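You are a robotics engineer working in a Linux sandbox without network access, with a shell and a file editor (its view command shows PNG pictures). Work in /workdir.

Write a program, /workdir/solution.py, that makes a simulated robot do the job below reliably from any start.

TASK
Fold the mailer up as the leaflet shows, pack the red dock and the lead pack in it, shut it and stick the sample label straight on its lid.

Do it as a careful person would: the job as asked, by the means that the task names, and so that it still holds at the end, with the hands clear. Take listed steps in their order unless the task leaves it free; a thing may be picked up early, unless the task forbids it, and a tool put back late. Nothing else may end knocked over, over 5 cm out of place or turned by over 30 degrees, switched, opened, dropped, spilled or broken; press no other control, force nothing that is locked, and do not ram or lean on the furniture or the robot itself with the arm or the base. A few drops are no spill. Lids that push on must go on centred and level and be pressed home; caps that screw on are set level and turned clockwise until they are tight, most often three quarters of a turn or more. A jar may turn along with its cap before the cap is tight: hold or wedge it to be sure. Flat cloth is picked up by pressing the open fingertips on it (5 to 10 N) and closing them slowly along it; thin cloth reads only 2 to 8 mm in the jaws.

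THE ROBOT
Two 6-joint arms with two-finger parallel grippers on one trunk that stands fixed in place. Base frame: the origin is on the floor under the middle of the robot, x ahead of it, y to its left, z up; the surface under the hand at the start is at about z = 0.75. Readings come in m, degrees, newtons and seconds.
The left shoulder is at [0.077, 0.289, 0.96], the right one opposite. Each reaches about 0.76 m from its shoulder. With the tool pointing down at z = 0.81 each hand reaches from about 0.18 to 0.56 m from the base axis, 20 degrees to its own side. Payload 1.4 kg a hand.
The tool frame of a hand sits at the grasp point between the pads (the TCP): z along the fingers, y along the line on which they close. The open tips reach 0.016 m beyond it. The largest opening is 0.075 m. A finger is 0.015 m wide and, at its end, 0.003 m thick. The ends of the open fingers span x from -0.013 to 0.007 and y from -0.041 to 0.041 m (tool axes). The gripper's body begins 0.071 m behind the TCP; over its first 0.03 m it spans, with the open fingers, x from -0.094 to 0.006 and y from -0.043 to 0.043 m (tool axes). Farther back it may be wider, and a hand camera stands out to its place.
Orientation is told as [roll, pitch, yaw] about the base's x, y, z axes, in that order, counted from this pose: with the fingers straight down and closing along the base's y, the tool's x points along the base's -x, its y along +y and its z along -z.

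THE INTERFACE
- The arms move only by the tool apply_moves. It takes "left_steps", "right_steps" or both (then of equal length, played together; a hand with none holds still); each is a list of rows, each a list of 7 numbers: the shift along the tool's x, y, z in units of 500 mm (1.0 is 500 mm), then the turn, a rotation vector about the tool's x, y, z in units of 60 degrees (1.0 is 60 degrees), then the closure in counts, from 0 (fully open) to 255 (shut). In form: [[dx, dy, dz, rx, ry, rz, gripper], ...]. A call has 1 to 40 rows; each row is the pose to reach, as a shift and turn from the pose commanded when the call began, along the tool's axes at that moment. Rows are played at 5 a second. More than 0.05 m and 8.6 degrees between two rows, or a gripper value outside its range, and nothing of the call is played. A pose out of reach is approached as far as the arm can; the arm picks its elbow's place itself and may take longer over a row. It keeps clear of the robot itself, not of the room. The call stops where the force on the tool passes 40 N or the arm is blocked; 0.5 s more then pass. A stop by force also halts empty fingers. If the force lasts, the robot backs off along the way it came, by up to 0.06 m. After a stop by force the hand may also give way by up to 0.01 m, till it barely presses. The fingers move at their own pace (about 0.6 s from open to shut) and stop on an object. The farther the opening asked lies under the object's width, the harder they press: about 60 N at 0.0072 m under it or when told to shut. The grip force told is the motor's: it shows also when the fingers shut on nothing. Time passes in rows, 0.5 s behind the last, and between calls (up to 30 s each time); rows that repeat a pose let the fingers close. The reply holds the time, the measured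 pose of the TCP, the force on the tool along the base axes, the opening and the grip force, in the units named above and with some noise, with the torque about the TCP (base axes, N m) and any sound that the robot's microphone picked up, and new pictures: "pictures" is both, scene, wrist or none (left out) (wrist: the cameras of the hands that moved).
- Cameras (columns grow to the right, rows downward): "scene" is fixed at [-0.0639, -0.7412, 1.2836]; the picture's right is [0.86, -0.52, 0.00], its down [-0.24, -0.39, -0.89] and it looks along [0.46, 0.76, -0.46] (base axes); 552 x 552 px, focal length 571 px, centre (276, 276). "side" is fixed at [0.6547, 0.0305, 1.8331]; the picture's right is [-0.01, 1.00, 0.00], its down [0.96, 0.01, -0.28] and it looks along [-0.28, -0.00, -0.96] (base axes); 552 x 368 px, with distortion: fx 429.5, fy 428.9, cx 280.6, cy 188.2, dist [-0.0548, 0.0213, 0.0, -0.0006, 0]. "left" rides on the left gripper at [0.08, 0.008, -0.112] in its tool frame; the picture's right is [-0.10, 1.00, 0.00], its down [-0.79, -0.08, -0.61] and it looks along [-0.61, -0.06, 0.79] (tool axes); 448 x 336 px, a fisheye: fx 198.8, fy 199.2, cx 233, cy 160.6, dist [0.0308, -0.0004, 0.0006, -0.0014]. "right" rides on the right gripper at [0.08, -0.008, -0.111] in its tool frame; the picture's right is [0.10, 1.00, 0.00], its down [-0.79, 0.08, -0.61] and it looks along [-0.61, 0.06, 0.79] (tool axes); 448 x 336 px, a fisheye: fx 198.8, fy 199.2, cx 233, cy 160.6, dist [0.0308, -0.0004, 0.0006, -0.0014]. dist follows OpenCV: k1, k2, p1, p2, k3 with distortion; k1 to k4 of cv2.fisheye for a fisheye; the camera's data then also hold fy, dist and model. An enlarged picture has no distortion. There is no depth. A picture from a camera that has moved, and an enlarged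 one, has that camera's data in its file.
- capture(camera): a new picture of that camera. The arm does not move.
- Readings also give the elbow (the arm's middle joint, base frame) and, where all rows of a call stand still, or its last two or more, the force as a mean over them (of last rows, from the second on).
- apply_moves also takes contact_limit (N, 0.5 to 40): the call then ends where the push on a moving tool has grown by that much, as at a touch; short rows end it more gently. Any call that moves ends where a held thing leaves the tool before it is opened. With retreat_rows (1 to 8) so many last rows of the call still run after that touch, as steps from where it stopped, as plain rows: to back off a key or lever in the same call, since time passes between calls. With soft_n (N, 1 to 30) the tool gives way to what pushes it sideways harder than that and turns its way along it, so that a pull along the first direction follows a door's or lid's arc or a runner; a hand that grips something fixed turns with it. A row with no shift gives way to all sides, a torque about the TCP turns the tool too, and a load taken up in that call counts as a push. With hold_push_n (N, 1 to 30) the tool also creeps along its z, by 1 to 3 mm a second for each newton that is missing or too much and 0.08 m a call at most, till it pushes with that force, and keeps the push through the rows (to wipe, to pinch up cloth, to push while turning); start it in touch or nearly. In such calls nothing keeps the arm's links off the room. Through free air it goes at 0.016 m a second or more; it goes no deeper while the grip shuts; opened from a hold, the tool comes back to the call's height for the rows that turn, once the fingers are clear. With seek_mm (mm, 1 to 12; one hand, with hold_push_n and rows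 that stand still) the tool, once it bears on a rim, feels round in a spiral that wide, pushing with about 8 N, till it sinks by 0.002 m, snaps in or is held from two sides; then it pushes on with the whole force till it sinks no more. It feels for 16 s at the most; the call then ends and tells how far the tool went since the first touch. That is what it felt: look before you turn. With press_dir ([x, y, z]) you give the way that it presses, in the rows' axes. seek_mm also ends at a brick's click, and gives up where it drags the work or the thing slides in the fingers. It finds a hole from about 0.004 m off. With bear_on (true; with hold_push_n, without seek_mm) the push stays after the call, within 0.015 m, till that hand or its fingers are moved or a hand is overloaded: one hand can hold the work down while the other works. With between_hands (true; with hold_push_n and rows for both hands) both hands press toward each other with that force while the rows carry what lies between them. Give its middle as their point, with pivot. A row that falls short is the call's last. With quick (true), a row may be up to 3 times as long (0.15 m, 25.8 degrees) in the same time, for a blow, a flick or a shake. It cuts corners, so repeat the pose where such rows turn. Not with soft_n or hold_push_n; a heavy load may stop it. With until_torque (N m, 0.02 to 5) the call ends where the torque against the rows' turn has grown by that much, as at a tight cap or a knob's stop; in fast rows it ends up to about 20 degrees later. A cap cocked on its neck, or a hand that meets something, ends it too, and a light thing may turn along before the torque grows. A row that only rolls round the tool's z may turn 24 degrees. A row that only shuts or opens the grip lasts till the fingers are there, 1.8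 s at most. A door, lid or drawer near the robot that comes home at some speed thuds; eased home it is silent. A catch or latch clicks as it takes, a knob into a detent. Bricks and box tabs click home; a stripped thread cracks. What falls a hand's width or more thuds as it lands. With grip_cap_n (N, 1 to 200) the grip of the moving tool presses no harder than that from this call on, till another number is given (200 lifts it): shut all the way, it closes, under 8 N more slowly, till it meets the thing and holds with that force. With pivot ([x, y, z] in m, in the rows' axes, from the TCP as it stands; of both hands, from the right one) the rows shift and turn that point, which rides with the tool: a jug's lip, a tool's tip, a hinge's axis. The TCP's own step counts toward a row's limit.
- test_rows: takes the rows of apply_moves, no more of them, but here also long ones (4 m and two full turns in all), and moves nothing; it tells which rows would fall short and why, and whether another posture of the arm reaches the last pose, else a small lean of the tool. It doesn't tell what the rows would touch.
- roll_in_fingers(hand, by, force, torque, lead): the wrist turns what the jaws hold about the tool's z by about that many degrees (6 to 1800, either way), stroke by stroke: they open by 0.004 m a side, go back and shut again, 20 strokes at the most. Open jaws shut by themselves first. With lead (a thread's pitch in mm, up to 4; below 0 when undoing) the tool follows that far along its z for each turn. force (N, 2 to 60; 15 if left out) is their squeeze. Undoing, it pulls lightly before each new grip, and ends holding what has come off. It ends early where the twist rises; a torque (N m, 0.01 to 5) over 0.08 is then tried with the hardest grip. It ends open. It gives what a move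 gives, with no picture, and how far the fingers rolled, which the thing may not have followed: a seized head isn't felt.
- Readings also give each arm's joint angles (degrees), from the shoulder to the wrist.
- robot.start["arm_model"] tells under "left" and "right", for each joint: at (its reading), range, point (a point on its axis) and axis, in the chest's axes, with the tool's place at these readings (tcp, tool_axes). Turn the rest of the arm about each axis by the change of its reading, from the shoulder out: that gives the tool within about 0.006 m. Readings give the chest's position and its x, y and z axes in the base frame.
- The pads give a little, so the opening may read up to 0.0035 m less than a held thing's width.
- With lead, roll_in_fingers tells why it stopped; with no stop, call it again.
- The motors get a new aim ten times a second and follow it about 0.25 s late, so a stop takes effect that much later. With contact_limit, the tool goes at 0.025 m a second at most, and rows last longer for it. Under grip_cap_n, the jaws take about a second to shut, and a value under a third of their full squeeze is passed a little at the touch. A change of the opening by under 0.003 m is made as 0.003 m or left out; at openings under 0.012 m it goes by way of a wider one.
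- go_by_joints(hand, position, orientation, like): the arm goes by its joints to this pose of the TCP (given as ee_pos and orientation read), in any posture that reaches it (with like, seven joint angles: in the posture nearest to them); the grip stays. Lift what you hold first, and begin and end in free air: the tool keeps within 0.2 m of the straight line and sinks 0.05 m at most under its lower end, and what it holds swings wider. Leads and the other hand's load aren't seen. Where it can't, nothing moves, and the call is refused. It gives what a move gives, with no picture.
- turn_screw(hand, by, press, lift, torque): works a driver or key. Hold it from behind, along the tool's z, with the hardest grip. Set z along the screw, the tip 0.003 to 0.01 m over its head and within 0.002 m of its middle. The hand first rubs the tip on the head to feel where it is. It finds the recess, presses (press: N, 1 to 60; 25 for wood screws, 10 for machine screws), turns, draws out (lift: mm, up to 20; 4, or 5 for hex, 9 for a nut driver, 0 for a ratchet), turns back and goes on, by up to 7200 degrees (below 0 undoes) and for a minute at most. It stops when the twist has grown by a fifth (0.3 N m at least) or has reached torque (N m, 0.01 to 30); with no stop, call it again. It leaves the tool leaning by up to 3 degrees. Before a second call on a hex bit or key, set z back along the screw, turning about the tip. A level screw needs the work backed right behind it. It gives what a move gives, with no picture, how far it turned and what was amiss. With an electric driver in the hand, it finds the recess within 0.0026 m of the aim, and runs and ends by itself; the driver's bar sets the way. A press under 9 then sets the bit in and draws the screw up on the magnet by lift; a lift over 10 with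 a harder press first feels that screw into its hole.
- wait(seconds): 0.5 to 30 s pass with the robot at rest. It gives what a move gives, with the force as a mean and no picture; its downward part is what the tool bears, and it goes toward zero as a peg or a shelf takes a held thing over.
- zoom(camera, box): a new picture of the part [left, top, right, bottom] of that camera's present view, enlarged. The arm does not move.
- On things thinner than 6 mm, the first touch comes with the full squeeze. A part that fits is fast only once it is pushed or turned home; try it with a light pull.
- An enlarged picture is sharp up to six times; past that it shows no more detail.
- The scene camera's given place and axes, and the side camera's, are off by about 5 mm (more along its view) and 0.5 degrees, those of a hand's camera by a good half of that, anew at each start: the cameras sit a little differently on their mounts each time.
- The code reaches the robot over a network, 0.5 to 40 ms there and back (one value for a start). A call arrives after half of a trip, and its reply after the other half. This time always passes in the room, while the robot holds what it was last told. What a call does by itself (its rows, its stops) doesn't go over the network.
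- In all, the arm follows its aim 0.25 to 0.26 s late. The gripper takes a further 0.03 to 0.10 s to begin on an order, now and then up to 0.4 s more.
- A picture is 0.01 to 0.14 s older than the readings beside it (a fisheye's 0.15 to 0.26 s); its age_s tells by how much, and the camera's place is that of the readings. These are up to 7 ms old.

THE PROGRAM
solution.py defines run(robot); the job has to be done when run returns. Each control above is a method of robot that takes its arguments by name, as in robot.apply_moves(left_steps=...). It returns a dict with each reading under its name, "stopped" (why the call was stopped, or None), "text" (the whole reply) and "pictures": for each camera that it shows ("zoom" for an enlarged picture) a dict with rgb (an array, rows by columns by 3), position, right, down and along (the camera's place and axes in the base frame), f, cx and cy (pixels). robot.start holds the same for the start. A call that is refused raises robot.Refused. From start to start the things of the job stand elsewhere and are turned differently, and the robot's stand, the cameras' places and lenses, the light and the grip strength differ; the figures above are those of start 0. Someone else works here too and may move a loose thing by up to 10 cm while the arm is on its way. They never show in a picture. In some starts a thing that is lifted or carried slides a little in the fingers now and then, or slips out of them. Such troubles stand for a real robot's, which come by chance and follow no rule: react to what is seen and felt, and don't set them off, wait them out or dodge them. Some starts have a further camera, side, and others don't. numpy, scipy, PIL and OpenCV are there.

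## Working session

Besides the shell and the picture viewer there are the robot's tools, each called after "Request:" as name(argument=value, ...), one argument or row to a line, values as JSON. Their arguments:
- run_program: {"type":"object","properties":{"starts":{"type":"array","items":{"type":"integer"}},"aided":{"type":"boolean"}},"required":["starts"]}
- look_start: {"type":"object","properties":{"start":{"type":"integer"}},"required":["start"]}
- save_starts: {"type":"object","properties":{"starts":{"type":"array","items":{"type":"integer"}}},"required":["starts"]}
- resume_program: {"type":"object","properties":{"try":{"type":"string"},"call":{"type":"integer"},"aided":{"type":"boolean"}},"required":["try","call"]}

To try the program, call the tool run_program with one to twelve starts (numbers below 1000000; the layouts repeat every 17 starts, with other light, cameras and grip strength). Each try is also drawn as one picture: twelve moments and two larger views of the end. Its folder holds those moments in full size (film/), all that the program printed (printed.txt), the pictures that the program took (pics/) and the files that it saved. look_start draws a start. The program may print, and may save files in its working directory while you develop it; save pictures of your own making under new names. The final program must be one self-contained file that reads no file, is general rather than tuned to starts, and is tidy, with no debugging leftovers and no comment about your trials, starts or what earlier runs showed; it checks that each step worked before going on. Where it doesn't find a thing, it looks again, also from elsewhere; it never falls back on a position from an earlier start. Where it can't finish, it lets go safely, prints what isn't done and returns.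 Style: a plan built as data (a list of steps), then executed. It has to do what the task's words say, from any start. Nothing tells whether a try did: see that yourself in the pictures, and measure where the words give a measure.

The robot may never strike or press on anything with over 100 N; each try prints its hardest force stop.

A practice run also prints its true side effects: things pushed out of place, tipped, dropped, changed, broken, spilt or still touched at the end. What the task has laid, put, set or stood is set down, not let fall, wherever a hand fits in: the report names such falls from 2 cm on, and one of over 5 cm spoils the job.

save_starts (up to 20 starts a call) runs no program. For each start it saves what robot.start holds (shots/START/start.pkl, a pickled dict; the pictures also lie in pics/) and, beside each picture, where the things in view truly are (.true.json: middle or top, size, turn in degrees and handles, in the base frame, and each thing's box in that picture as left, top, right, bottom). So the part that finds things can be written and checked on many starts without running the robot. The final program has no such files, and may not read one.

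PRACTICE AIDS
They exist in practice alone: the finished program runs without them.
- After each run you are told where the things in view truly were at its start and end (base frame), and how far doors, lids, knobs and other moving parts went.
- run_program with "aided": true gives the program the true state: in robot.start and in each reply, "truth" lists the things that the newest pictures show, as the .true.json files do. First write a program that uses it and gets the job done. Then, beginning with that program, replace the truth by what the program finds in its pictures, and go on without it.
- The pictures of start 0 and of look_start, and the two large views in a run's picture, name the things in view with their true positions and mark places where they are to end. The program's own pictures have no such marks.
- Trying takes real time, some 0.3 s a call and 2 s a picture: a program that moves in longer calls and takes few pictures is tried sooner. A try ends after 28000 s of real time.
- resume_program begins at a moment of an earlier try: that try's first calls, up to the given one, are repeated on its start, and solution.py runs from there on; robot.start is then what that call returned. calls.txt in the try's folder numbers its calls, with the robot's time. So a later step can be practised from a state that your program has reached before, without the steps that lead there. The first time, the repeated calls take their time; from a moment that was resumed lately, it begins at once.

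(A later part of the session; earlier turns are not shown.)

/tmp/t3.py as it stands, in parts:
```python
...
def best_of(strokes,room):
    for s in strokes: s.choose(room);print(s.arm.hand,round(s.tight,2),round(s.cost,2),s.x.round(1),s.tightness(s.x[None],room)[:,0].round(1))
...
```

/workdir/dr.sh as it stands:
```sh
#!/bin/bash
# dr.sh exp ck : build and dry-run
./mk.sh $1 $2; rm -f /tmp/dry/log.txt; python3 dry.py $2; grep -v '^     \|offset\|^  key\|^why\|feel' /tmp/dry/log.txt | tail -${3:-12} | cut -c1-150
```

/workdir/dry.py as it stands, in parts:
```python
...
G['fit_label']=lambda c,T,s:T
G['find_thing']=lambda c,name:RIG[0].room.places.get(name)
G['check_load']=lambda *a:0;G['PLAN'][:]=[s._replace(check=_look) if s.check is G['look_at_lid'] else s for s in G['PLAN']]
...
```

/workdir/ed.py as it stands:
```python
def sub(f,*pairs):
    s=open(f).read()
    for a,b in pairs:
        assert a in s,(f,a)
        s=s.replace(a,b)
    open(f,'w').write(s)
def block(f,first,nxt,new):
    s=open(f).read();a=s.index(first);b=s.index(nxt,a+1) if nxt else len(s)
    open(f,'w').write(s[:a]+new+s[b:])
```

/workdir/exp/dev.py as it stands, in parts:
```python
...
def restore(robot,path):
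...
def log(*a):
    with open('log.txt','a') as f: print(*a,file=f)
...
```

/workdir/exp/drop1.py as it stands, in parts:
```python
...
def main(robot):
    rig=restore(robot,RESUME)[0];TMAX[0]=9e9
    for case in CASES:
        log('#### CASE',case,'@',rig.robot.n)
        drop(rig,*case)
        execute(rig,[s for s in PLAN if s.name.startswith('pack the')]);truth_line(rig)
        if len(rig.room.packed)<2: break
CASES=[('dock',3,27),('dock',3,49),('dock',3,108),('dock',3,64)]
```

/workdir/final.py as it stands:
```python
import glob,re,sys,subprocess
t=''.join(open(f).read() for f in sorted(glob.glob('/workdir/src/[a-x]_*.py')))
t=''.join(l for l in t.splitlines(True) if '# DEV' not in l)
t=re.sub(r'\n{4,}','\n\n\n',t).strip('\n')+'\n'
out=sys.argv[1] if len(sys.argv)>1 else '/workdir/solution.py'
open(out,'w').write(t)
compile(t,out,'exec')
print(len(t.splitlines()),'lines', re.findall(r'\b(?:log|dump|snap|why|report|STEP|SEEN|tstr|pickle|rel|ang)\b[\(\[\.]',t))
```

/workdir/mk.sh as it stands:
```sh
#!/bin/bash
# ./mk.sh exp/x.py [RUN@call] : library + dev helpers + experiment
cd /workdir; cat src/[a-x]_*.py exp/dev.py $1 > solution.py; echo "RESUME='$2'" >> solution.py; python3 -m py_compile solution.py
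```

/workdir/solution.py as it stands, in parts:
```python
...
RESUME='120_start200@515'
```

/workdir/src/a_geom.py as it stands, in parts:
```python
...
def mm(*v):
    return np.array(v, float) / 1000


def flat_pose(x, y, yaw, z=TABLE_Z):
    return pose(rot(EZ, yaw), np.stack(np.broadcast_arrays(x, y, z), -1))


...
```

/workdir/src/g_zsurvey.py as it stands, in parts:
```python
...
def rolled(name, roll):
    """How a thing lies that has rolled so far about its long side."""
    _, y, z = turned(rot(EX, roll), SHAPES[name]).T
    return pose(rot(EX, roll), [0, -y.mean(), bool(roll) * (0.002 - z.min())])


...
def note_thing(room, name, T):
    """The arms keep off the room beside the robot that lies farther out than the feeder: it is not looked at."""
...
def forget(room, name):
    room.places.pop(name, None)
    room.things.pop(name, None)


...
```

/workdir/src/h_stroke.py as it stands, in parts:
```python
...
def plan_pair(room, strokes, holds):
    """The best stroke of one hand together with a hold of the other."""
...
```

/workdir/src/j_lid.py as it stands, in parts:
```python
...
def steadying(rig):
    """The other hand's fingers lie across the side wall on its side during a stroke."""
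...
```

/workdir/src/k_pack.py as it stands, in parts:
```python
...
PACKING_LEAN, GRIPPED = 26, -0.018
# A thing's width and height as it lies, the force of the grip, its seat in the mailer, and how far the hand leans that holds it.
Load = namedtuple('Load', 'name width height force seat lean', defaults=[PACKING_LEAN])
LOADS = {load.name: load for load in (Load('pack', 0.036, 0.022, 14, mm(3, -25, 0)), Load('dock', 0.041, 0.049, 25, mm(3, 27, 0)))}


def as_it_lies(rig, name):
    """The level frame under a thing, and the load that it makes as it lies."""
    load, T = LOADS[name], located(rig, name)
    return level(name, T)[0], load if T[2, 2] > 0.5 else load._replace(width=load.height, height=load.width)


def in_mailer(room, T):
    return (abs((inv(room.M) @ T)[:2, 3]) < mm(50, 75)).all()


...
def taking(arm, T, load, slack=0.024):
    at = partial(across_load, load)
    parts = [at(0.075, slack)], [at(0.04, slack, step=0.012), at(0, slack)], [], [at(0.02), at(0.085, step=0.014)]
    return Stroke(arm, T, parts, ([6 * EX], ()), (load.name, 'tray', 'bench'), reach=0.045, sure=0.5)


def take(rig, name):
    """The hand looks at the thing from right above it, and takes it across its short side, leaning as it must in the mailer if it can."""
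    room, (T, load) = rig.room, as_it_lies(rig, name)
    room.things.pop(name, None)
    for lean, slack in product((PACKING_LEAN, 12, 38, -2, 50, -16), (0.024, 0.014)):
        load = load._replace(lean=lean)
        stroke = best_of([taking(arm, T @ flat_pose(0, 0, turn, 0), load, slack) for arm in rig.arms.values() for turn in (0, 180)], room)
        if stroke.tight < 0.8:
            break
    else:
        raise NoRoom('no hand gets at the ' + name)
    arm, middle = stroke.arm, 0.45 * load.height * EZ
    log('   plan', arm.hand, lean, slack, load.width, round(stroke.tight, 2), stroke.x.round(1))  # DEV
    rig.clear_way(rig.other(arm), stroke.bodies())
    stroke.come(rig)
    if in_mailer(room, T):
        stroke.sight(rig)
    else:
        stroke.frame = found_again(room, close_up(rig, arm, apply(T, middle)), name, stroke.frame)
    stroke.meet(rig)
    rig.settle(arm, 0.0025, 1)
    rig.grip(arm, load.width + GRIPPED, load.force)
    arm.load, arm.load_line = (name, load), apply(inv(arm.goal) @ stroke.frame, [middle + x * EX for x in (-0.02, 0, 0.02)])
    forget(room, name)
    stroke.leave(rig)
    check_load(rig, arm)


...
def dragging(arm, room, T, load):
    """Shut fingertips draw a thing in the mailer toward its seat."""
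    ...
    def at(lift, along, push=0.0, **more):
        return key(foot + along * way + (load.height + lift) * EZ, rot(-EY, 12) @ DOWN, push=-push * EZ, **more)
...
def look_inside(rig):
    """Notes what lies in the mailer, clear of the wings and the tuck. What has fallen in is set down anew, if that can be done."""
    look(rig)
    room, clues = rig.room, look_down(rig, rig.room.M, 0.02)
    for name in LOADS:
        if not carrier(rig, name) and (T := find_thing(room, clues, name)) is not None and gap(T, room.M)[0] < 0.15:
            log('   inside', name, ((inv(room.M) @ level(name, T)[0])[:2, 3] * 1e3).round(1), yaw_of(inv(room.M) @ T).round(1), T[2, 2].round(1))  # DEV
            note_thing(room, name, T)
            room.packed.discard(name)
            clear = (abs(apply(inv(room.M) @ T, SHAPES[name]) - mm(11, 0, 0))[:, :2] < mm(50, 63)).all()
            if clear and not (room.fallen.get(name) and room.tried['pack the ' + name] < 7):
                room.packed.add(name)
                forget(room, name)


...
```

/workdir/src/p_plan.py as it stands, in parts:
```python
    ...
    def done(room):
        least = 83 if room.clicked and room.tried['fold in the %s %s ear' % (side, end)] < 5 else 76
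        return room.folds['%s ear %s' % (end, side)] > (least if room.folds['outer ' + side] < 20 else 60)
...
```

```bash
cd /workdir && sed -i "s/lambda c,name:RIG/lambda r,c,name:RIG/" dry.py && cat > exp/drop0.py <<'E'
def main(robot):
    rig=restore(robot,RESUME)[0];room=rig.room
    for x,y,yaw,roll in [(3,27,0,0),(3,38,0,0),(3,44,0,0),(3,50,0,0),(-14,27,0,0),(14,27,0,0),(0,30,90,0),(20,30,90,0),(0,30,45,0),(-10,48,-10,-98),(3,105,0,0),(3,125,0,0)]:
        note_thing(room,'dock',room.M@flat_pose(x/1e3,y/1e3,yaw,0)@rolled('dock',roll));T,load=as_it_lies(rig,'dock');room.things.pop('dock')
        out=[]
        for lean,slack in product((26,12,38,-2),(0.024,0.014)):
            out.append(round(best_of([taking(arm, T @ flat_pose(0, 0, turn, 0), load._replace(lean=lean), slack) for arm in rig.arms.values() for turn in (0, 180)], room).tight,1))
        log(x,y,yaw,roll,[float(o) for o in out])
        if min(out)>=0.8 and in_mailer(room,T): plan_pair(room,[dragging(arm, room, T, load) for arm in rig.arms.values()], steadying(rig))
E
time ./dr.sh exp/drop0.py 120_start200@515 24; ./dr.sh exp/drop1.py 120_start200@515 8
```

```text
dry ok, t=0 
3 27 0 0 [1.6, 0.9, 1.4, 1.1, 1.7, 1.0, 1.8, 1.2]
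   plan right 0 0.02 [-0.6  0.2 -0.1] 0.0 [0. 0. 0.]
3 38 0 0 [0.8, 0.2, 1.5, 1.4, 1.3, 1.1, 1.8, 1.7]
3 44 0 0 [2.5, 1.0, 2.4, 1.6, 2.6, 1.4, 2.4, 1.9]
   plan left 0 0.0 [-0.5  0.3 -0.5] 0.0 [0. 0. 0.]
3 50 0 0 [1.2, 2.4, 1.2, 2.4, 1.2, 2.4, 1.6, 2.4]
   plan left 0 0.01 [-0.9  0.1 -0. ] 0.0 [0. 0. 0.]
-14 27 0 0 [1.6, 1.1, 1.2, 0.8, 2.0, 2.0, 1.7, 1.2]
   plan right 0 0.0 [-0.3  0.1 -0. ] 0.0 [0. 0. 0.]
14 27 0 0 [1.6, 0.9, 1.9, 1.1, 1.7, 0.9, 1.8, 1.5]
   plan left 0 0.0 [-0.6  0.1  0.1] 0.0 [0. 0. 0.]
0 30 90 0 [0.6, 0.2, 0.5, 0.2, 0.9, 0.4, 0.4, 0.0]
20 30 90 0 [2.0, 1.2, 1.9, 1.1, 1.9, 1.3, 2.0, 1.0]
   plan right 0 0.02 [-0.7  0.3  0.1] 0.0 [0. 0. 0.]
0 30 45 0 [1.8, 0.8, 0.9, 0.4, 1.5, 1.6, 0.6, 0.5]
-10 48 -10 -98 [1.3, 2.0, 0.9, 2.1, 1.9, 2.2, 1.6, 2.2]
   plan left 0 0.01 [-0.7  0.1 -0.2] 0.0 [0. 0. 0.]
3 105 0 0 [0.4, 2.6, 1.2, 2.5, 0.8, 2.5, 1.4, 2.5]
3 125 0 0 [0.2, 0.1, 0.1, 0.0, 0.4, 0.2, 0.2, 0.1]
dry ok, t=209 
## pack the dock
TROUBLE the dock is not to be seen
== @578 t185 q0.00/0 back=90 BEL=90 BER=90 front=90 FEL=90 FER=90 IL=90 IR=90 lid=-60 OL=90 OR=90 TL=90 TR=90 tuck=65 WL=99 WR=99 M 383 -4 1
## pack the dock
TROUBLE the dock is not to be seen
== @585 t209 q0.00/0 back=90 BEL=90 BER=90 front=90 FEL=90 FER=90 IL=90 IR=90 lid=-60 OL=90 OR=90 TL=90 TR=90 tuck=65 WL=99 WR=99 M 383 -4 1
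GIVEN UP no try to pack the dock worked
TRUE
real	0m27.396s
user	0m27.474s
sys	0m0.118s
```

```bash
cd /workdir && PYTHONPATH=. python3 - <<'E'
from ed import *
sub('src/k_pack.py',("""    parts = [at(0.075, slack)], [at(0.04, slack, step=0.012), at(0, slack)], [], [at(0.02), at(0.085, step=0.014)]
""","""    closing = [at(0, share * slack) for share in (0.6, 0.2)]
    parts = [at(0.075, slack)], [at(0.04, slack, step=0.012), at(0, slack)], closing, [at(0.02), at(0.085, step=0.014)]
"""))
sub('exp/drop0.py',("room=rig.room\n","room=rig.room;forget(room,'pack')\n"))
sub('exp/drop1.py',("TMAX[0]=9e9\n","TMAX[0]=9e9;look_inside(rig)\n"))
E
./dr.sh exp/drop0.py 120_start200@515 24; ./mk.sh exp/drop1.py 120_start200@515
```

```text
dry ok, t=0 
3 27 0 0 [0.0, 0.0, 1.0, 0.6, 0.9, 0.8, 1.3, 1.1]
3 38 0 0 [0.8, 0.2, 1.8, 1.5, 1.3, 1.1, 2.0, 1.7]
3 44 0 0 [2.5, 1.0, 2.5, 1.8, 2.6, 1.4, 2.4, 1.9]
   plan left 0 0.02 [-0.6  0.2 -0.5] 0.0 [0. 0. 0.]
3 50 0 0 [2.4, 2.6, 2.4, 2.5, 2.4, 2.6, 2.4, 2.5]
   plan left 0 0.01 [-0.9  0.1  0. ] 0.0 [0. 0. 0.]
-14 27 0 0 [1.1, 1.1, 0.4, 0.2, 2.0, 2.0, 1.1, 0.8]
14 27 0 0 [0.2, 0.1, 1.0, 0.6, 0.3, 0.2, 1.7, 1.5]
0 30 90 0 [0.6, 0.2, 0.5, 0.2, 0.9, 0.4, 0.4, 0.0]
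20 30 90 0 [2.1, 1.2, 2.0, 1.1, 2.2, 1.3, 2.0, 1.0]
   plan right 0 0.03 [-0.7  0.2 -0.1] 0.0 [0. 0. 0.]
0 30 45 0 [0.6, 0.3, 0.7, 0.4, 1.5, 1.1, 0.6, 0.5]
-10 48 -10 -98 [2.6, 2.7, 2.5, 2.6, 2.6, 2.5, 2.5, 2.6]
   plan left 0 0.0 [-0.6  0.2 -0.3] 0.0 [0. 0. 0.]
3 105 0 0 [2.6, 2.7, 2.5, 2.6, 2.6, 2.7, 2.5, 2.5]
3 125 0 0 [0.2, 0.1, 0.1, 0.0, 0.4, 0.2, 0.2, 0.1]
```

Request:
resume_program(
  try="120_start200",
  call=515,
  aided=true,
)

```text
start 200: the program ran to its end; ended at 1397 s after 336 calls; force stops 0; side effects: red dock was dropped, not set down; red dock was let fall 8 cm into its place; picture: runs/126_start200/film.png
truly, at the start (base frame, m): mailer middle [0.408, 0.088, 0.751], turned -99.0 degrees; red dock middle [0.361, -0.295, 0.778], turned -69.0 degrees; mailer inside top [0.412, 0.087, 0.752], turned -99.0 degrees; lead pack middle [0.449, -0.267, 0.764], turned -75.0 degrees; sample label middle [0.302, 0.393, 0.825], turned -52.0 degrees; mailer front wall middle [0.326, 0.102, 0.751], turned to 0.0 degrees (shut 90.0, open 0.0); mailer left front ear middle [0.344, 0.201, 0.751], turned to -0.0 degrees (shut 90.0, open 0.0); mailer right inner wall middle [0.378, -0.09, 0.751], turned to -0.0 degrees (shut 90.0, open 0.0); mailer right wall top middle [0.384, -0.057, 0.751], turned to -0.0 degrees (shut 90.0, open 0.0); mailer left outer wall middle [0.426, 0.2, 0.751], turned to -0.0 degrees (shut 90.0, open 0.0); mailer right front ear middle [0.311, 0.002, 0.751], turned to -0.0 degrees (shut 90.0, open 0.0); mailer right outer wall middle [0.389, -0.023, 0.751], turned to -0.0 degrees (shut 90.0, open 0.0); mailer left wall top middle [0.432, 0.233, 0.751], turned to -0.0 degrees (shut 90.0, open 0.0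); sample tray middle [0.404, -0.282, 0.756], turned -72.0 degrees; mailer left inner wall middle [0.438, 0.266, 0.751], turned to -0.0 degrees (shut 90.0, open 0.0); mailer back wall middle [0.49, 0.074, 0.751], turned to -0.0 degrees (shut 90.0, open 0.0)
truly, at the end (base frame, m): mailer middle [0.375, -0.018, 0.751], turned -86.0 degrees; red dock middle [0.374, 0.006, 0.776], turned 95.0 degrees; mailer inside top [0.379, -0.018, 0.752], turned -86.0 degrees; lead pack middle [0.385, -0.052, 0.762], turned -78.0 degrees; sample label middle [0.302, 0.393, 0.825], turned -52.0 degrees; mailer left wall top middle [0.369, 0.06, 0.815], turned to 95.0 degrees (shut 90.0, open 0.0); mailer tuck flap middle [0.508, -0.008, 0.896], turned to 63.9 degrees (shut 90.0, open 0.0); mailer left lid wing middle [0.452, 0.057, 0.862], turned to 98.1 degrees (shut 90.0, open 0.0); mailer right lid wing middle [0.462, -0.082, 0.862], turned to 95.4 degrees (shut 90.0, open 0.0); mailer lid middle [0.469, -0.011, 0.841], turned to -57.9 degrees (shut 90.0, open 0.0); mailer left outer wall middle [0.369, 0.062, 0.783], turned to 89.6 degrees (shut 90.0, open 0.0); mailer left inner wall middle [0.369, 0.057, 0.783], turned to 84.4 degrees (shut 90.0, open 0.0); mailer left front ear middle [0.341, 0.058, 0.781], turned to 89.5 degrees (shut 90.0, open 0.0); mailer left back ear middle [0.398, 0.062, 0.781], turned to 89.5 degrees (shut 90.0, open 0.0); mailer right wall top middle [0.381, -0.097, 0.815], turned to 95.3 degrees (shut 90.0, open 0.0); mailer back wall middle [0.426, -0.014, 0.783], turned to 89.5 degrees (shut 90.0, open 0.0)
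truly, parts that move: mailer front wall turns from 90 (shut) to 0 (open) degrees: 0 at the start, 0 to 150.1 on the way, 90.1 at the end; mailer left front ear turns from 90 (shut) to 0 (open) degrees: -0 at the start, -27.7 to 149.3 on the way, 89.5 at the end; mailer right inner wall turns from 90 (shut) to 0 (open) degrees: -0 at the start, -0 to 131.7 on the way, 84 at the end; mailer right wall top turns from 90 (shut) to 0 (open) degrees: -0 at the start, -0 to 96.3 on the way, 95.3 at the end; mailer left outer wall turns from 90 (shut) to 0 (open) degrees: -0 at the start, -0 to 90.4 on the way, 89.6 at the end; mailer right front ear turns from 90 (shut) to 0 (open) degrees: -0 at the start, -27.7 to 150.2 on the way, 89.5 at the end; mailer right outer wall turns from 90 (shut) to 0 (open) degrees: -0 at the start, -0 to 90.5 on the way, 89.6 at the end; mailer left wall top turns from 90 (shut) to 0 (open) degrees: -0 at the start, -0 to 96.3 on the way, 95 at the end
```

```bash
cd /workdir; grep -v '^     \|find \|near ' runs/126_start200/log.txt | sed 's/back=90.*tuck=/tuck=/' | cut -c1-140
```

```text
== @520 t916 q0.78/1 tuck=64 WL=99 WR=99(96) M 383 -4 1
   inside pack [  5.7 -26.4] 178.9 1.0
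#### CASE ('dock', 3, 27) @ 523
   plan right 26 0.024 0.041 0.0 [0.]
   close [ 2.3 -1.3] 2.2
   load 41.5 26.1
   ! 531 heard: thud
== @539 t944 q0.73/1 tuck=64 WL=98 WR=99(96) M 385 -4 1
   inside pack [  2.8 -26.1] 179.0 1.0
   inside dock [ 6.4 24.7] -179.9 1.0
TRUE ('red dock', [2.0, 26.0, 26.0], -2, 0) ('lead pack', [3.0, -25.0, 12.0], -1, 0)
## pack the dock
   plan left 26 0.024 0.041 0.03 [0.7]
   load 42.3 20.7
   plan left 0.07 [0.3]
   load 42.3 21.1
== @563 t975 q0.78/1 tuck=65 WL=98 WR=99(96) M 385 -5 1
   inside pack [  3.6 -29.3] -179.9 1.0
   inside dock [ 0.4 24.3] 178.1 1.0
TRUE ('red dock', [-4.0, 26.0, 26.0], -4, 0) ('lead pack', [4.0, -28.0, 12.0], 1, 0)
#### CASE ('dock', 3, 49) @ 568
== @573 t982 q0.74/1 tuck=64 WL=98 WR=99(96) M 384 -4 1
   inside pack [  4.4 -29.4] -179.8 1.0
   inside dock [ 1.5 24.2] 177.9 1.0
   plan right 26 0.024 0.041 0.03 [0.8]
   load 41.9 21.3
   ! 587 heard: thud
== @595 t1010 q0.76/1 tuck=64 WL=98 WR=99(96) M 385 -4 1
   inside pack [  3.6 -30.2] -179.9 1.0
   inside dock [-1.  46.2] -175.6 1.0
TRUE ('red dock', [-5.0, 48.0, 26.0], 2, 0) ('lead pack', [4.0, -28.0, 12.0], 1, 0)
## pack the dock
   plan left 0 0.0 [-0.6  0.1 -0.4] 0.0 [0. 0. 0.]
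    feel [-0.1]
== @614 t1040 q0.75/1 tuck=64 WL=98 WR=100(96) M 384 -5 1
   inside pack [  3.9 -30.1] -179.9 1.0
   inside dock [-0.7 46.6] -175.3 1.0
## pack the dock
   plan left 0 0.01 [-0.7  0.2 -0.1] 0.0 [0. 0. 0.]
    feel [0.]
== @631 t1071 q0.76/1 tuck=63 WL=98 WR=100(96) M 382 -7 2
   inside pack [  3.7 -29.6] -179.8 1.0
   inside dock [-1. 47.] -175.8 1.0
## pack the dock
   plan left 0 0.01 [-0.7  0.1 -0.2] 0.0 [0. 0. 0.]
    feel [-0.3]
== @648 t1101 q0.75/1 tuck=63 WL=98 WR=99(96) M 382 -8 3
   inside pack [  3.6 -29.8] -179.9 1.0
   inside dock [ 0.4 47.8] -173.9 1.0
## pack the dock
   plan left 0 0.01 [-0.8  0.1  0.1] 0.0 [0. 0. 0.]
    feel [0.3]
== @665 t1132 q0.76/1 tuck=63 WL=98 WR=100(96) M 381 -8 3
   inside pack [  4.5 -30.8] -179.9 1.0
   inside dock [ 1.1 47.6] -173.7 1.0
## pack the dock
   plan left 0 0.02 [-0.7  0.3 -0.3] 0.0 [0. 0. 0.]
    feel [0.]
== @682 t1164 q0.76/1 tuck=63 WL=98 WR=99(96) M 381 -10 4
   inside pack [  4.2 -30.1] 179.9 1.0
   inside dock [ 1.2 48.7] -175.3 1.0
## pack the dock
   plan left 0 0.01 [-0.8  0.1 -0.1] 0.0 [0. 0. 0.]
    feel [0.1]
== @699 t1194 q0.77/1 tuck=63 WL=98 WR=99(96) M 380 -13 4
   inside pack [  4.1 -29.4] -179.9 1.0
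   inside dock [-1.9 50.4] -1.8 1.0
## pack the dock
   plan left 0 0.03 [-0.8  0.  -0. ] 0.0 [0. 0. 0.]
    feel [-0.7]
== @716 t1224 q0.76/1 tuck=63 WL=98 WR=98 M 380 -15 4
   inside pack [  4.5 -28.8] -179.9 1.0
   inside dock [ 2.  30.6] 13.3 -0.1
TRUE ('red dock', [-1.0, 32.0, 21.0], 194, 99) ('lead pack', [4.0, -28.0, 12.0], 0, 0)
#### CASE ('dock', 3, 108) @ 721
== @726 t1231 q0.73/1 tuck=64 WL=98 WR=99(96) M 380 -15 4
   inside pack [  3.6 -29.1] 179.9 1.0
   inside dock [ 1.1 30.2] 13.1 -0.1
   plan left 26 0.024 0.049 0.22 [1.7]
   load 42.3 25.3
== @747 t1260 q0.81/1 tuck=63 WL=98 WR=99(96) M 382 -31 5
   inside pack [  3.  -21.2] -179.6 1.0
   inside dock [ -9.5 120.2] 37.7 -0.1
TRUE ('red dock', [-12.0, 123.0, 19.0], 219, 99) ('lead pack', [3.0, -19.0, 12.0], 1, 0)
## pack the dock
   plan left 26 0.024 0.049 0.42 [-0.]
   close [-1. -6.] 2.0
   load 48.5 21.6
   plan left 0.53 [1.5]
   load 48.4 20.9
== @773 t1298 q0.80/1 tuck=64 WL=98 WR=99(96) M 382 -31 5
   inside pack [  3.8 -26.3] -178.5 1.0
   inside dock [ 5.8 28.1] 170.6 -0.1
TRUE ('red dock', [7.0, 26.0, 21.0], 0, 99) ('lead pack', [3.0, -25.0, 12.0], 2, 0)
#### CASE ('dock', 3, 64) @ 778
== @783 t1306 q0.73/1 tuck=64 WL=98 WR=98 M 383 -31 5
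   inside pack [  3.9 -26.1] -178.4 1.0
   inside dock [ 6.2 28.4] 170.6 -0.1
   plan right 26 0.024 0.049 0.75 [2.2]
   load 45.5 26.0
== @804 t1333 q0.74/1 tuck=64 WL=97 WR=100(95) M 380 -27 4
   inside pack [ 12.1 -48.9] -173.9 1.0
   inside dock [-0.5 38.7] -176.3 1.0
TRUE ('red dock', [-2.0, 42.0, 26.0], 186, 0) ('lead pack', [12.0, -46.0, 12.0], 6, 0)
## pack the pack
   plan right 0 0.09 [-1.8 -0.9  0.5] 0.0 [ 0.1  0.2 -0.2]
    feel [1.8]
== @823 t1362 q0.80/1 tuck=64 WL=97 WR=98(95) M 380 -26 3
   inside pack [  7.5 -36.8] -172.5 1.0
   inside dock [-0.  38.7] -175.8 1.0
## pack the dock
   plan right 26 0.024 0.041 0.6 [3.]
   load 40.4 24.0
   plan right 0.07 [0.3]
   load 40.4 23.9
== @846 t1394 q0.82/1 tuck=64 WL=98 WR=98(95) M 380 -26 3
   inside pack [  8.  -36.9] -172.5 1.0
   inside dock [ 2.3 20.8] 178.0 1.0
TRUE ('red dock', [1.0, 24.0, 26.0], 181, 0) ('lead pack', [7.0, -35.0, 12.0], 8, 0)
```

```bash
cd /workdir && PYTHONPATH=. python3 - <<'E'
from ed import *
sub('src/k_pack.py',("""# A thing's width and height as it lies, the force of the grip, its seat in the mailer, and how far the hand leans that holds it.
Load = namedtuple('Load', 'name width height force seat lean', defaults=[PACKING_LEAN])
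LOADS = {load.name: load for load in (Load('pack', 0.036, 0.022, 14, mm(3, -25, 0)), Load('dock', 0.041, 0.049, 25, mm(3, 27, 0)))}
""","""# A thing's width and height as it lies, how much narrower its top is, the force of the grip, its seat in the mailer, and the hand's lean.
Load = namedtuple('Load', 'name width height taper force seat lean', defaults=[PACKING_LEAN])
LOADS = {load.name: load for load in (Load('pack', 0.036, 0.022, 0, 14, mm(3, -25, 0)), Load('dock', 0.041, 0.049, 0.011, 25, mm(3, 27, 0)))}
"""),("load._replace(width=load.height, height=load.width)","load._replace(width=load.height, height=load.width, taper=0)"),
("(0.024, 0.014)):","(0.024, 0.014, 0.01 - load.taper)):"),
("""            if clear and not (room.fallen.get(name) and room.tried['pack the ' + name] < 7):""","""            if clear and not room.fallen.get(name) or in_mailer(room, T) and room.tried['pack the ' + name] >= 7:"""),
('"""Notes what lies in the mailer, clear of the wings and the tuck. What has fallen in is set down anew, if that can be done."""','"""Notes what has been set down in the mailer, clear of the wings and the tuck. What cannot be set right in it is at last left as it lies."""'))
sub('exp/drop1.py',("CASES=[('dock',3,27),('dock',3,49),('dock',3,108),('dock',3,64)]","CASES=[('dock',3,49),('dock',3,108)]"))
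E
./mk.sh exp/drop1.py 120_start200@515
```

```text
(no output)
```

Request:
resume_program(
  try="120_start200",
  call=515,
  aided=true,
)

```text
start 200: the program ran to its end; ended at 1106 s after 150 calls; force stops 0; side effects: red dock was dropped, not set down; red dock was let fall 8 cm into its place; picture: runs/127_start200/film.png
truly, at the start (base frame, m): mailer middle [0.408, 0.088, 0.751], turned -99.0 degrees; red dock middle [0.361, -0.295, 0.778], turned -69.0 degrees; mailer inside top [0.412, 0.087, 0.752], turned -99.0 degrees; lead pack middle [0.449, -0.267, 0.764], turned -75.0 degrees; sample label middle [0.302, 0.393, 0.825], turned -52.0 degrees; mailer front wall middle [0.326, 0.102, 0.751], turned to 0.0 degrees (shut 90.0, open 0.0); mailer left front ear middle [0.344, 0.201, 0.751], turned to -0.0 degrees (shut 90.0, open 0.0); mailer right inner wall middle [0.378, -0.09, 0.751], turned to -0.0 degrees (shut 90.0, open 0.0); mailer right wall top middle [0.384, -0.057, 0.751], turned to -0.0 degrees (shut 90.0, open 0.0); mailer left outer wall middle [0.426, 0.2, 0.751], turned to -0.0 degrees (shut 90.0, open 0.0); mailer right front ear middle [0.311, 0.002, 0.751], turned to -0.0 degrees (shut 90.0, open 0.0); mailer right outer wall middle [0.389, -0.023, 0.751], turned to -0.0 degrees (shut 90.0, open 0.0); mailer left wall top middle [0.432, 0.233, 0.751], turned to -0.0 degrees (shut 90.0, open 0.0); sample tray middle [0.404, -0.282, 0.756], turned -72.0 degrees; mailer left inner wall middle [0.438, 0.266, 0.751], turned to -0.0 degrees (shut 90.0, open 0.0); mailer back wall middle [0.49, 0.074, 0.751], turned to -0.0 degrees (shut 90.0, open 0.0)
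truly, at the end (base frame, m): mailer middle [0.535, 0.012, 0.751], turned -90.0 degrees; red dock middle [0.543, 0.038, 0.776], turned -92.0 degrees; mailer inside top [0.539, 0.012, 0.752], turned -90.0 degrees; lead pack middle [0.542, -0.009, 0.762], turned -90.0 degrees; sample label middle [0.302, 0.393, 0.825], turned -52.0 degrees; mailer left wall top middle [0.535, 0.09, 0.815], turned to 89.5 degrees (shut 90.0, open 0.0); mailer tuck flap middle [0.669, 0.011, 0.896], turned to 63.9 degrees (shut 90.0, open 0.0); mailer left lid wing middle [0.617, 0.081, 0.862], turned to 98.1 degrees (shut 90.0, open 0.0); mailer right lid wing middle [0.617, -0.059, 0.862], turned to 95.5 degrees (shut 90.0, open 0.0); mailer lid middle [0.629, 0.011, 0.841], turned to -58.0 degrees (shut 90.0, open 0.0); mailer left outer wall middle [0.535, 0.093, 0.783], turned to 89.6 degrees (shut 90.0, open 0.0); mailer left inner wall middle [0.535, 0.087, 0.784], turned to 89.8 degrees (shut 90.0, open 0.0); mailer right wall top middle [0.535, -0.067, 0.815], turned to 88.8 degrees (shut 90.0, open 0.0); mailer back wall middle [0.586, 0.012, 0.783], turned to 89.5 degrees (shut 90.0, open 0.0); mailer front wall middle [0.484, 0.012, 0.783], turned to 89.8 degrees (shut 90.0, open 0.0); mailer right inner wall middle [0.535, -0.064, 0.784], turned to 90.5 degrees (shut 90.0, open 0.0)
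truly, parts that move: mailer front wall turns from 90 (shut) to 0 (open) degrees: 0 at the start, 0 to 90.1 on the way, 89.8 at the end; mailer left front ear turns from 90 (shut) to 0 (open) degrees: -0 at the start, -0 to 89.5 on the way, 89.5 at the end; mailer right inner wall turns from 90 (shut) to 0 (open) degrees: -0 at the start, -0 to 90.5 on the way, 90.5 at the end; mailer right wall top turns from 90 (shut) to 0 (open) degrees: -0 at the start, -0 to 88.8 on the way, 88.8 at the end; mailer left outer wall turns from 90 (shut) to 0 (open) degrees: -0 at the start, -0 to 89.6 on the way, 89.6 at the end; mailer right front ear turns from 90 (shut) to 0 (open) degrees: -0 at the start, -0 to 89.5 on the way, 89.5 at the end; mailer right outer wall turns from 90 (shut) to 0 (open) degrees: -0 at the start, -0 to 89.6 on the way, 89.6 at the end; mailer left wall top turns from 90 (shut) to 0 (open) degrees: -0 at the start, -0 to 91.1 on the way, 89.5 at the end
While trying to pack the dock: the dock is not in the hand.
```

```bash
cd /workdir; grep -v '^     \|find \|near ' runs/127_start200/log.txt | sed 's/back=90.*tuck=/tuck=/' | cut -c1-140
```

```text
== @520 t916 q0.78/1 tuck=64 WL=99 WR=99(96) M 384 -4 1
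   inside pack [  5.1 -27. ] 179.0 1.0
#### CASE ('dock', 3, 49) @ 523
   plan right 26 0.024 0.041 0.0 [0.]
   close [ 2.2 -0.7] -0.2
   load 41.6 20.9
== @539 t943 q0.74/1 tuck=64 WL=98 WR=99(96) M 384 -3 1
   inside pack [  4.2 -27. ] 178.8 1.0
   inside dock [10.5 44.5] -176.6 1.0
TRUE ('red dock', [4.0, 47.0, 26.0], 0, 0) ('lead pack', [3.0, -25.0, 12.0], -1, 0)
## pack the dock
   plan right 26 -0.0009999999999999992 0.041 0.17 [1.7]
   load 23.1 0.0
TROUBLE the dock is not in the hand
== @558 t964 q0.72/1 tuck=64 WL=98 WR=98 M 384 -4 1
   inside pack [  3.8 -27. ] 178.9 1.0
   inside dock [ 9.7 43.9] -178.9 1.0
## pack the dock
   plan left 26 -0.0009999999999999992 0.041 0.16 [1.9]
   load 39.4 26.1
   plan left 0.07 [0.3]
   load 39.4 25.5
== @581 t996 q0.77/1 tuck=64 WL=98 WR=98 M 385 -4 1
   inside pack [  2.5 -26.1] 178.9 1.0
   inside dock [-1.3 24.8] -180.0 1.0
TRUE ('red dock', [-5.0, 26.0, 26.0], -2, 0) ('lead pack', [3.0, -25.0, 12.0], -1, 0)
#### CASE ('dock', 3, 108) @ 586
== @591 t1003 q0.76/1 tuck=64 WL=98 WR=99(96) M 386 -4 1
   inside pack [  2.2 -26.8] 178.9 1.0
   inside dock [-1.7 24. ] 179.9 1.0
   plan left 26 0.024 0.041 0.06 [0.6]
   load 39.5 20.8
== @611 t1031 q0.79/1 tuck=63 WL=98 WR=98 M 387 -15 1
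   inside pack [  6.3 -21.4] 178.8 1.0
   inside dock [ -1.6 108.9] -170.7 -0.1
TRUE ('red dock', [-6.0, 112.0, 24.0], 4, 0) ('lead pack', [6.0, -19.0, 12.0], -1, 0)
## pack the dock
   place 5.2 1026.2 0.07 [ 0.542 -0.   ] -1
   plan right 0.0 [0.]
== @628 t1062 q0.76/1 tuck=64 WL=98 WR=99(96) M 540 -1 -1
   inside pack [  5.2 -19.7] 178.9 1.0
## pack the dock
   plan left 26 0.024 0.041 0.0 [0.]
   close [-0.4 13.5] 2.9
   load 39.9 26.0
   plan left 0.07 [0.3]
   load 39.8 25.3
== @660 t1103 q0.78/1 tuck=64 WL=99 WR=98 M 541 -2 -1
   inside pack [  5.1 -20.2] 179.2 1.0
   inside dock [ 6.9 25.7] -1.5 1.0
TRUE ('red dock', [8.0, 26.0, 26.0], -2, 0) ('lead pack', [7.0, -21.0, 12.0], 0, 0)
```

```bash
cd /workdir && python3 final.py && python3 unused.py solution.py; cp -r src old/src_128; wc -l solution.py; grep -n "DEV\|log(\|dump(\|why(\|snap(\|report(" solution.py | cut -c1-120; awk 'length>165' solution.py | wc -l; python3 -m pyflakes solution.py 2>/dev/null | head; diff <(cat old/src_125/i_fold.py old/src_125/g_track.py) <(cat src/i_fold.py src/g_track.py)
```

```text
2886 lines ['log(', 'log(', 'log(']
unused global run 2881
attrs never read []
undefined set()
longest 170
2886 solution.py
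251:    near = np.exp(-(((np.log(rgb[::2] / rgb[1]) - BENCH_AND_CARD[..., None])[..., None] - CASTS) / 0.03) ** 2)
257:    red, blue = divmod((np.log(votes + 20).sum(0) - 30 * np.add.outer(CASTS ** 2, CASTS ** 2)).argmax(), len(CASTS))
1013:        shades = np.stack([np.log(rgb.sum(-1) + 40), 4 * warm], -1)
2
487,488c487,488
<         low = dict(axes=axes(30, 23), point=edge - min(edge[2], max(0.019, edge[2] / 2)) * EZ, share=1)
<         before, down = dict(low, point=low['point'] - 0.012 * inward), (-1.5 if edge[2] < 0.018 else 0.0) * EZ
---
>         low = dict(axes=axes(30, 23), point=edge - np.clip(0.019, 0.5 * edge[2], 0.7 * edge[2]) * EZ, share=1)
>         before = dict(low, point=low['point'] - 0.012 * inward)
490c490
<                  [key(push=down, step=0.002, **before)] * 2 + [key(push=down + inward, **dict(low, point=low['point'] + 0.018 * inward))],
---
>                  [key(step=0.003, **before)] * 2 + [key(push=inward, **dict(low, point=low['point'] + 0.018 * inward))],
636c636,638
<         """For each edge sample: above 0 where the picture shows it, below where it does not, 0 where it is hidden."""
---
>         """For each edge sample: above 0 where the picture shows it, below where it does not, 0 where it is hidden.
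> 
>         Two edges of a panel that is seen edge-on share one line of the picture."""
642c644,646
<         return (shown - 0.45 - bench) * clear * self.in_sight(edges[0], poses)
---
>         support = (shown - 0.45 - bench) * clear * self.in_sight(edges[0], poses)
>         facing = abs((unit(edges[0] - self.view.T[:3, 3]) * np.cross(edges[1], edges[2])).sum(-1))
>         return np.minimum(support, support * np.interp(facing, [0.08, 0.2], [0.5, 1]))
```

Request:
run_program(
  starts=[216,217,218,219,220,221,222,223,224,229,230,231],
)

```text
start 216: the program ran to its end; ended at 1157 s after 621 calls; force stops 0; side effects: none; picture: runs/128_start216/film.png
truly, at the start (base frame, m): mailer middle [0.405, 0.094, 0.751], turned -108.0 degrees; red dock middle [0.565, -0.184, 0.778], turned 82.0 degrees; mailer inside top [0.409, 0.093, 0.752], turned -108.0 degrees; lead pack middle [0.474, -0.165, 0.764], turned 76.0 degrees; sample label middle [0.412, 0.49, 0.825], turned -84.0 degrees; mailer left front ear middle [0.36, 0.215, 0.751], turned to -0.0 degrees (shut 90.0, open 0.0); mailer front wall middle [0.327, 0.12, 0.751], turned to 0.0 degrees (shut 90.0, open 0.0); mailer left outer wall middle [0.441, 0.201, 0.751], turned to -0.0 degrees (shut 90.0, open 0.0); mailer left wall top middle [0.451, 0.234, 0.751], turned to -0.0 degrees (shut 90.0, open 0.0); mailer left inner wall middle [0.462, 0.266, 0.751], turned to -0.0 degrees (shut 90.0, open 0.0); mailer left back ear middle [0.514, 0.164, 0.751], turned to 0.0 degrees (shut 90.0, open 0.0); mailer right front ear middle [0.297, 0.024, 0.751], turned to -0.0 degrees (shut 90.0, open 0.0); mailer back wall middle [0.484, 0.068, 0.751], turned to -0.0 degrees (shut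 90.0, open 0.0); mailer right outer wall middle [0.37, -0.014, 0.751], turned to -0.0 degrees (shut 90.0, open 0.0); mailer right wall top middle [0.359, -0.046, 0.751], turned to -0.0 degrees (shut 90.0, open 0.0); mailer right back ear middle [0.451, -0.027, 0.751], turned to 0.0 degrees (shut 90.0, open 0.0)
truly, at the end (base frame, m): mailer middle [0.36, 0.012, 0.751], turned -85.0 degrees; red dock middle [0.361, 0.037, 0.776], turned 97.0 degrees; mailer inside top [0.364, 0.013, 0.752], turned -85.0 degrees; lead pack middle [0.36, -0.015, 0.762], turned 94.0 degrees; sample label middle [0.362, -0.007, 0.814], turned -85.0 degrees; mailer left wall top middle [0.354, 0.091, 0.815], turned to 90.1 degrees (shut 90.0, open 0.0); mailer right wall top middle [0.367, -0.066, 0.815], turned to 95.0 degrees (shut 90.0, open 0.0); mailer right front ear middle [0.338, -0.069, 0.782], turned to 89.5 degrees (shut 90.0, open 0.0); mailer left front ear middle [0.325, 0.088, 0.782], turned to 89.4 degrees (shut 90.0, open 0.0); mailer left outer wall middle [0.354, 0.093, 0.783], turned to 89.6 degrees (shut 90.0, open 0.0); mailer right outer wall middle [0.367, -0.069, 0.783], turned to 89.6 degrees (shut 90.0, open 0.0); mailer left inner wall middle [0.354, 0.088, 0.784], turned to 89.2 degrees (shut 90.0, open 0.0); mailer right inner wall middle [0.367, -0.063, 0.783], turned to 84.4 degrees (shut 90.0, open 0.0); mailer right lid wing middle [0.367, -0.058, 0.789], turned to 95.4 degrees (shut 90.0, open 0.0); mailer left lid wing middle [0.355, 0.081, 0.789], turned to 97.3 degrees (shut 90.0, open 0.0); mailer left back ear middle [0.382, 0.093, 0.781], turned to 89.5 degrees (shut 90.0, open 0.0)
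truly, parts that move: mailer left front ear turns from 90 (shut) to 0 (open) degrees: -0 at the start, -45.6 to 147.8 on the way, 89.4 at the end; mailer front wall turns from 90 (shut) to 0 (open) degrees: 0 at the start, 0 to 154.3 on the way, 89.4 at the end; mailer left outer wall turns from 90 (shut) to 0 (open) degrees: -0 at the start, -0 to 90.4 on the way, 89.6 at the end; mailer left wall top turns from 90 (shut) to 0 (open) degrees: -0 at the start, -0.3 to 90.4 on the way, 90.1 at the end; mailer left inner wall turns from 90 (shut) to 0 (open) degrees: -0 at the start, -0 to 138.1 on the way, 89.2 at the end; mailer left back ear turns from 90 (shut) to 0 (open) degrees: 0 at the start, -32 to 145.8 on the way, 89.5 at the end; mailer right front ear turns from 90 (shut) to 0 (open) degrees: -0 at the start, -45.6 to 150.8 on the way, 89.5 at the end; mailer back wall turns from 90 (shut) to 0 (open) degrees: -0 at the start, -0 to 151.4 on the way, 90.9 at the end
While trying to lift a wing: the left hand lost its way.

start 217: the program ran to its end; ended at 1150 s after 606 calls; force stops 0; side effects: none; picture: runs/128_start217/film.png
truly, at the start (base frame, m): mailer middle [0.408, 0.088, 0.751], turned -99.0 degrees; red dock middle [0.361, -0.295, 0.778], turned -69.0 degrees; mailer inside top [0.412, 0.087, 0.752], turned -99.0 degrees; lead pack middle [0.449, -0.267, 0.764], turned -75.0 degrees; sample label middle [0.302, 0.393, 0.825], turned -52.0 degrees; mailer front wall middle [0.326, 0.102, 0.751], turned to 0.0 degrees (shut 90.0, open 0.0); mailer right inner wall middle [0.378, -0.09, 0.751], turned to -0.0 degrees (shut 90.0, open 0.0); mailer left front ear middle [0.344, 0.201, 0.751], turned to -0.0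 degrees (shut 90.0, open 0.0); mailer right wall top middle [0.384, -0.057, 0.751], turned to -0.0 degrees (shut 90.0, open 0.0); mailer right front ear middle [0.311, 0.002, 0.751], turned to -0.0 degrees (shut 90.0, open 0.0); mailer right outer wall middle [0.389, -0.023, 0.751], turned to -0.0 degrees (shut 90.0, open 0.0); mailer left outer wall middle [0.426, 0.2, 0.751], turned to -0.0 degrees (shut 90.0, open 0.0); mailer left wall top middle [0.432, 0.233, 0.751], turned to -0.0 degrees (shut 90.0, open 0.0); sample tray middle [0.404, -0.282, 0.756], turned -72.0 degrees; mailer back wall middle [0.49, 0.074, 0.751], turned to -0.0 degrees (shut 90.0, open 0.0); mailer left inner wall middle [0.438, 0.266, 0.751], turned to -0.0 degrees (shut 90.0, open 0.0)
truly, at the end (base frame, m): mailer middle [0.356, -0.007, 0.751], turned -89.0 degrees; red dock middle [0.363, 0.022, 0.776], turned -90.0 degrees; mailer inside top [0.36, -0.006, 0.752], turned -89.0 degrees; lead pack middle [0.358, -0.031, 0.762], turned -89.0 degrees; sample label middle [0.357, -0.029, 0.814], turned -89.0 degrees; label feeder middle [0.335, 0.419, 0.787], turned -52.0 degrees; sample tray middle [0.404, -0.282, 0.756], turned -72.0 degrees; mailer right wall top middle [0.357, -0.085, 0.815], turned to 95.1 degrees (shut 90.0, open 0.0); mailer right front ear middle [0.328, -0.085, 0.782], turned to 89.5 degrees (shut 90.0, open 0.0); mailer right outer wall middle [0.357, -0.088, 0.783], turned to 89.6 degrees (shut 90.0, open 0.0); mailer left wall top middle [0.355, 0.072, 0.815], turned to 90.6 degrees (shut 90.0, open 0.0); mailer right inner wall middle [0.357, -0.082, 0.783], turned to 84.3 degrees (shut 90.0, open 0.0); mailer right lid wing middle [0.357, -0.076,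 0.789], turned to 97.3 degrees (shut 90.0, open 0.0); mailer right back ear middle [0.385, -0.085, 0.781], turned to 89.5 degrees (shut 90.0, open 0.0); mailer left front ear middle [0.326, 0.072, 0.782], turned to 89.4 degrees (shut 90.0, open 0.0); mailer left outer wall middle [0.355, 0.075, 0.783], turned to 89.6 degrees (shut 90.0, open 0.0)
truly, parts that move: mailer front wall turns from 90 (shut) to 0 (open) degrees: 0 at the start, 0 to 146.2 on the way, 89.4 at the end; mailer right inner wall turns from 90 (shut) to 0 (open) degrees: -0 at the start, -0 to 132.5 on the way, 84.3 at the end; mailer left front ear turns from 90 (shut) to 0 (open) degrees: -0 at the start, -18.8 to 146.2 on the way, 89.4 at the end; mailer right wall top turns from 90 (shut) to 0 (open) degrees: -0 at the start, -0 to 96.2 on the way, 95.1 at the end; mailer right front ear turns from 90 (shut) to 0 (open) degrees: -0 at the start, -18.8 to 151.2 on the way, 89.5 at the end; mailer right outer wall turns from 90 (shut) to 0 (open) degrees: -0 at the start, -0 to 90.4 on the way, 89.6 at the end; mailer left outer wall turns from 90 (shut) to 0 (open) degrees: -0 at the start, -0 to 90.4 on the way, 89.6 at the end; mailer left wall top turns from 90 (shut) to 0 (open) degrees: -0 at the start, -0 to 90.8 on the way, 90.6 at the end

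start 218: the program ran to its end; ended at 1161 s after 616 calls; force stops 0; side effects: none; picture: runs/128_start218/film.png
truly, at the start (base frame, m): mailer middle [0.462, 0.048, 0.751], turned -126.0 degrees; red dock middle [0.529, -0.246, 0.778], turned 157.0 degrees; mailer inside top [0.465, 0.046, 0.752], turned -126.0 degrees; lead pack middle [0.488, -0.33, 0.764], turned 151.0 degrees; sample label middle [0.478, 0.387, 0.825], turned -117.0 degrees; mailer front wall middle [0.395, 0.097, 0.751], turned to 0.0 degrees (shut 90.0, open 0.0); mailer right inner wall middle [0.355, -0.097, 0.751], turned to -0.0 degrees (shut 90.0, open 0.0); mailer right front ear middle [0.336, 0.015, 0.751], turned to -0.0 degrees (shut 90.0, open 0.0); mailer right wall top middle [0.375, -0.07, 0.751], turned to -0.0 degrees (shut 90.0, open 0.0); mailer right outer wall middle [0.395, -0.043, 0.751], turned to -0.0 degrees (shut 90.0, open 0.0); mailer left front ear middle [0.456, 0.178, 0.751], turned to -0.0 degrees (shut 90.0, open 0.0); mailer right back ear middle [0.468, -0.081, 0.751], turned to 0.0 degrees (shut 90.0, open 0.0); mailer left outer wall middle [0.529, 0.14, 0.751], turned to -0.0 degrees (shut 90.0, open 0.0); mailer left wall top middle [0.549, 0.167, 0.751], turned to -0.0 degrees (shut 90.0, open 0.0); mailer back wall middle [0.529, -0.001, 0.751], turned to -0.0 degrees (shut 90.0, open 0.0); mailer right lid wing middle [0.538, -0.127, 0.751], turned to 0.0 degrees (shut 90.0, open 0.0)
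truly, at the end (base frame, m): mailer middle [0.427, -0.024, 0.751], turned -126.0 degrees; red dock middle [0.446, -0.007, 0.776], turned 56.0 degrees; mailer inside top [0.43, -0.026, 0.752], turned -126.0 degrees; lead pack middle [0.413, -0.046, 0.762], turned 54.0 degrees; sample label middle [0.41, -0.037, 0.814], turned -126.0 degrees; mailer right wall top middle [0.381, -0.088, 0.815], turned to 89.0 degrees (shut 90.0, open 0.0); mailer right outer wall middle [0.379, -0.09, 0.783], turned to 89.6 degrees (shut 90.0, open 0.0); mailer right back ear middle [0.404, -0.104, 0.781], turned to 89.5 degrees (shut 90.0, open 0.0); mailer right inner wall middle [0.382, -0.085, 0.784], turned to 90.3 degrees (shut 90.0, open 0.0); mailer right lid wing middle [0.386, -0.081, 0.789], turned to 95.9 degrees (shut 90.0, open 0.0); mailer right front ear middle [0.357, -0.071, 0.782], turned to 89.5 degrees (shut 90.0, open 0.0); label feeder middle [0.516, 0.367, 0.787], turned -117.0 degrees; sample tray middle [0.509, -0.287, 0.756], turned 154.0 degrees; mailer left front ear middle [0.449, 0.057, 0.782], turned to 89.5 degrees (shut 90.0, open 0.0); mailer lid middle [0.427, -0.024, 0.813], turned to 91.5 degrees (shut 90.0, open 0.0); mailer left wall top middle [0.473, 0.04, 0.815], turned to 94.9 degrees (shut 90.0, open 0.0)
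truly, parts that move: mailer front wall turns from 90 (shut) to 0 (open) degrees: 0 at the start, 0 to 145.9 on the way, 89.4 at the end; mailer right inner wall turns from 90 (shut) to 0 (open) degrees: -0 at the start, -0 to 131.9 on the way, 90.3 at the end; mailer right front ear turns from 90 (shut) to 0 (open) degrees: -0 at the start, -17.9 to 152 on the way, 89.5 at the end; mailer right wall top turns from 90 (shut) to 0 (open) degrees: -0 at the start, -0 to 89.3 on the way, 89 at the end; mailer right outer wall turns from 90 (shut) to 0 (open) degrees: -0 at the start, -0 to 90.6 on the way, 89.6 at the end; mailer left front ear turns from 90 (shut) to 0 (open) degrees: -0 at the start, -17.9 to 148.2 on the way, 89.5 at the end; mailer right back ear turns from 90 (shut) to 0 (open) degrees: 0 at the start, -27.7 to 154.2 on the way, 89.5 at the end; mailer left outer wall turns from 90 (shut) to 0 (open) degrees: -0 at the start, -0 to 90.4 on the way, 89.6 at the end

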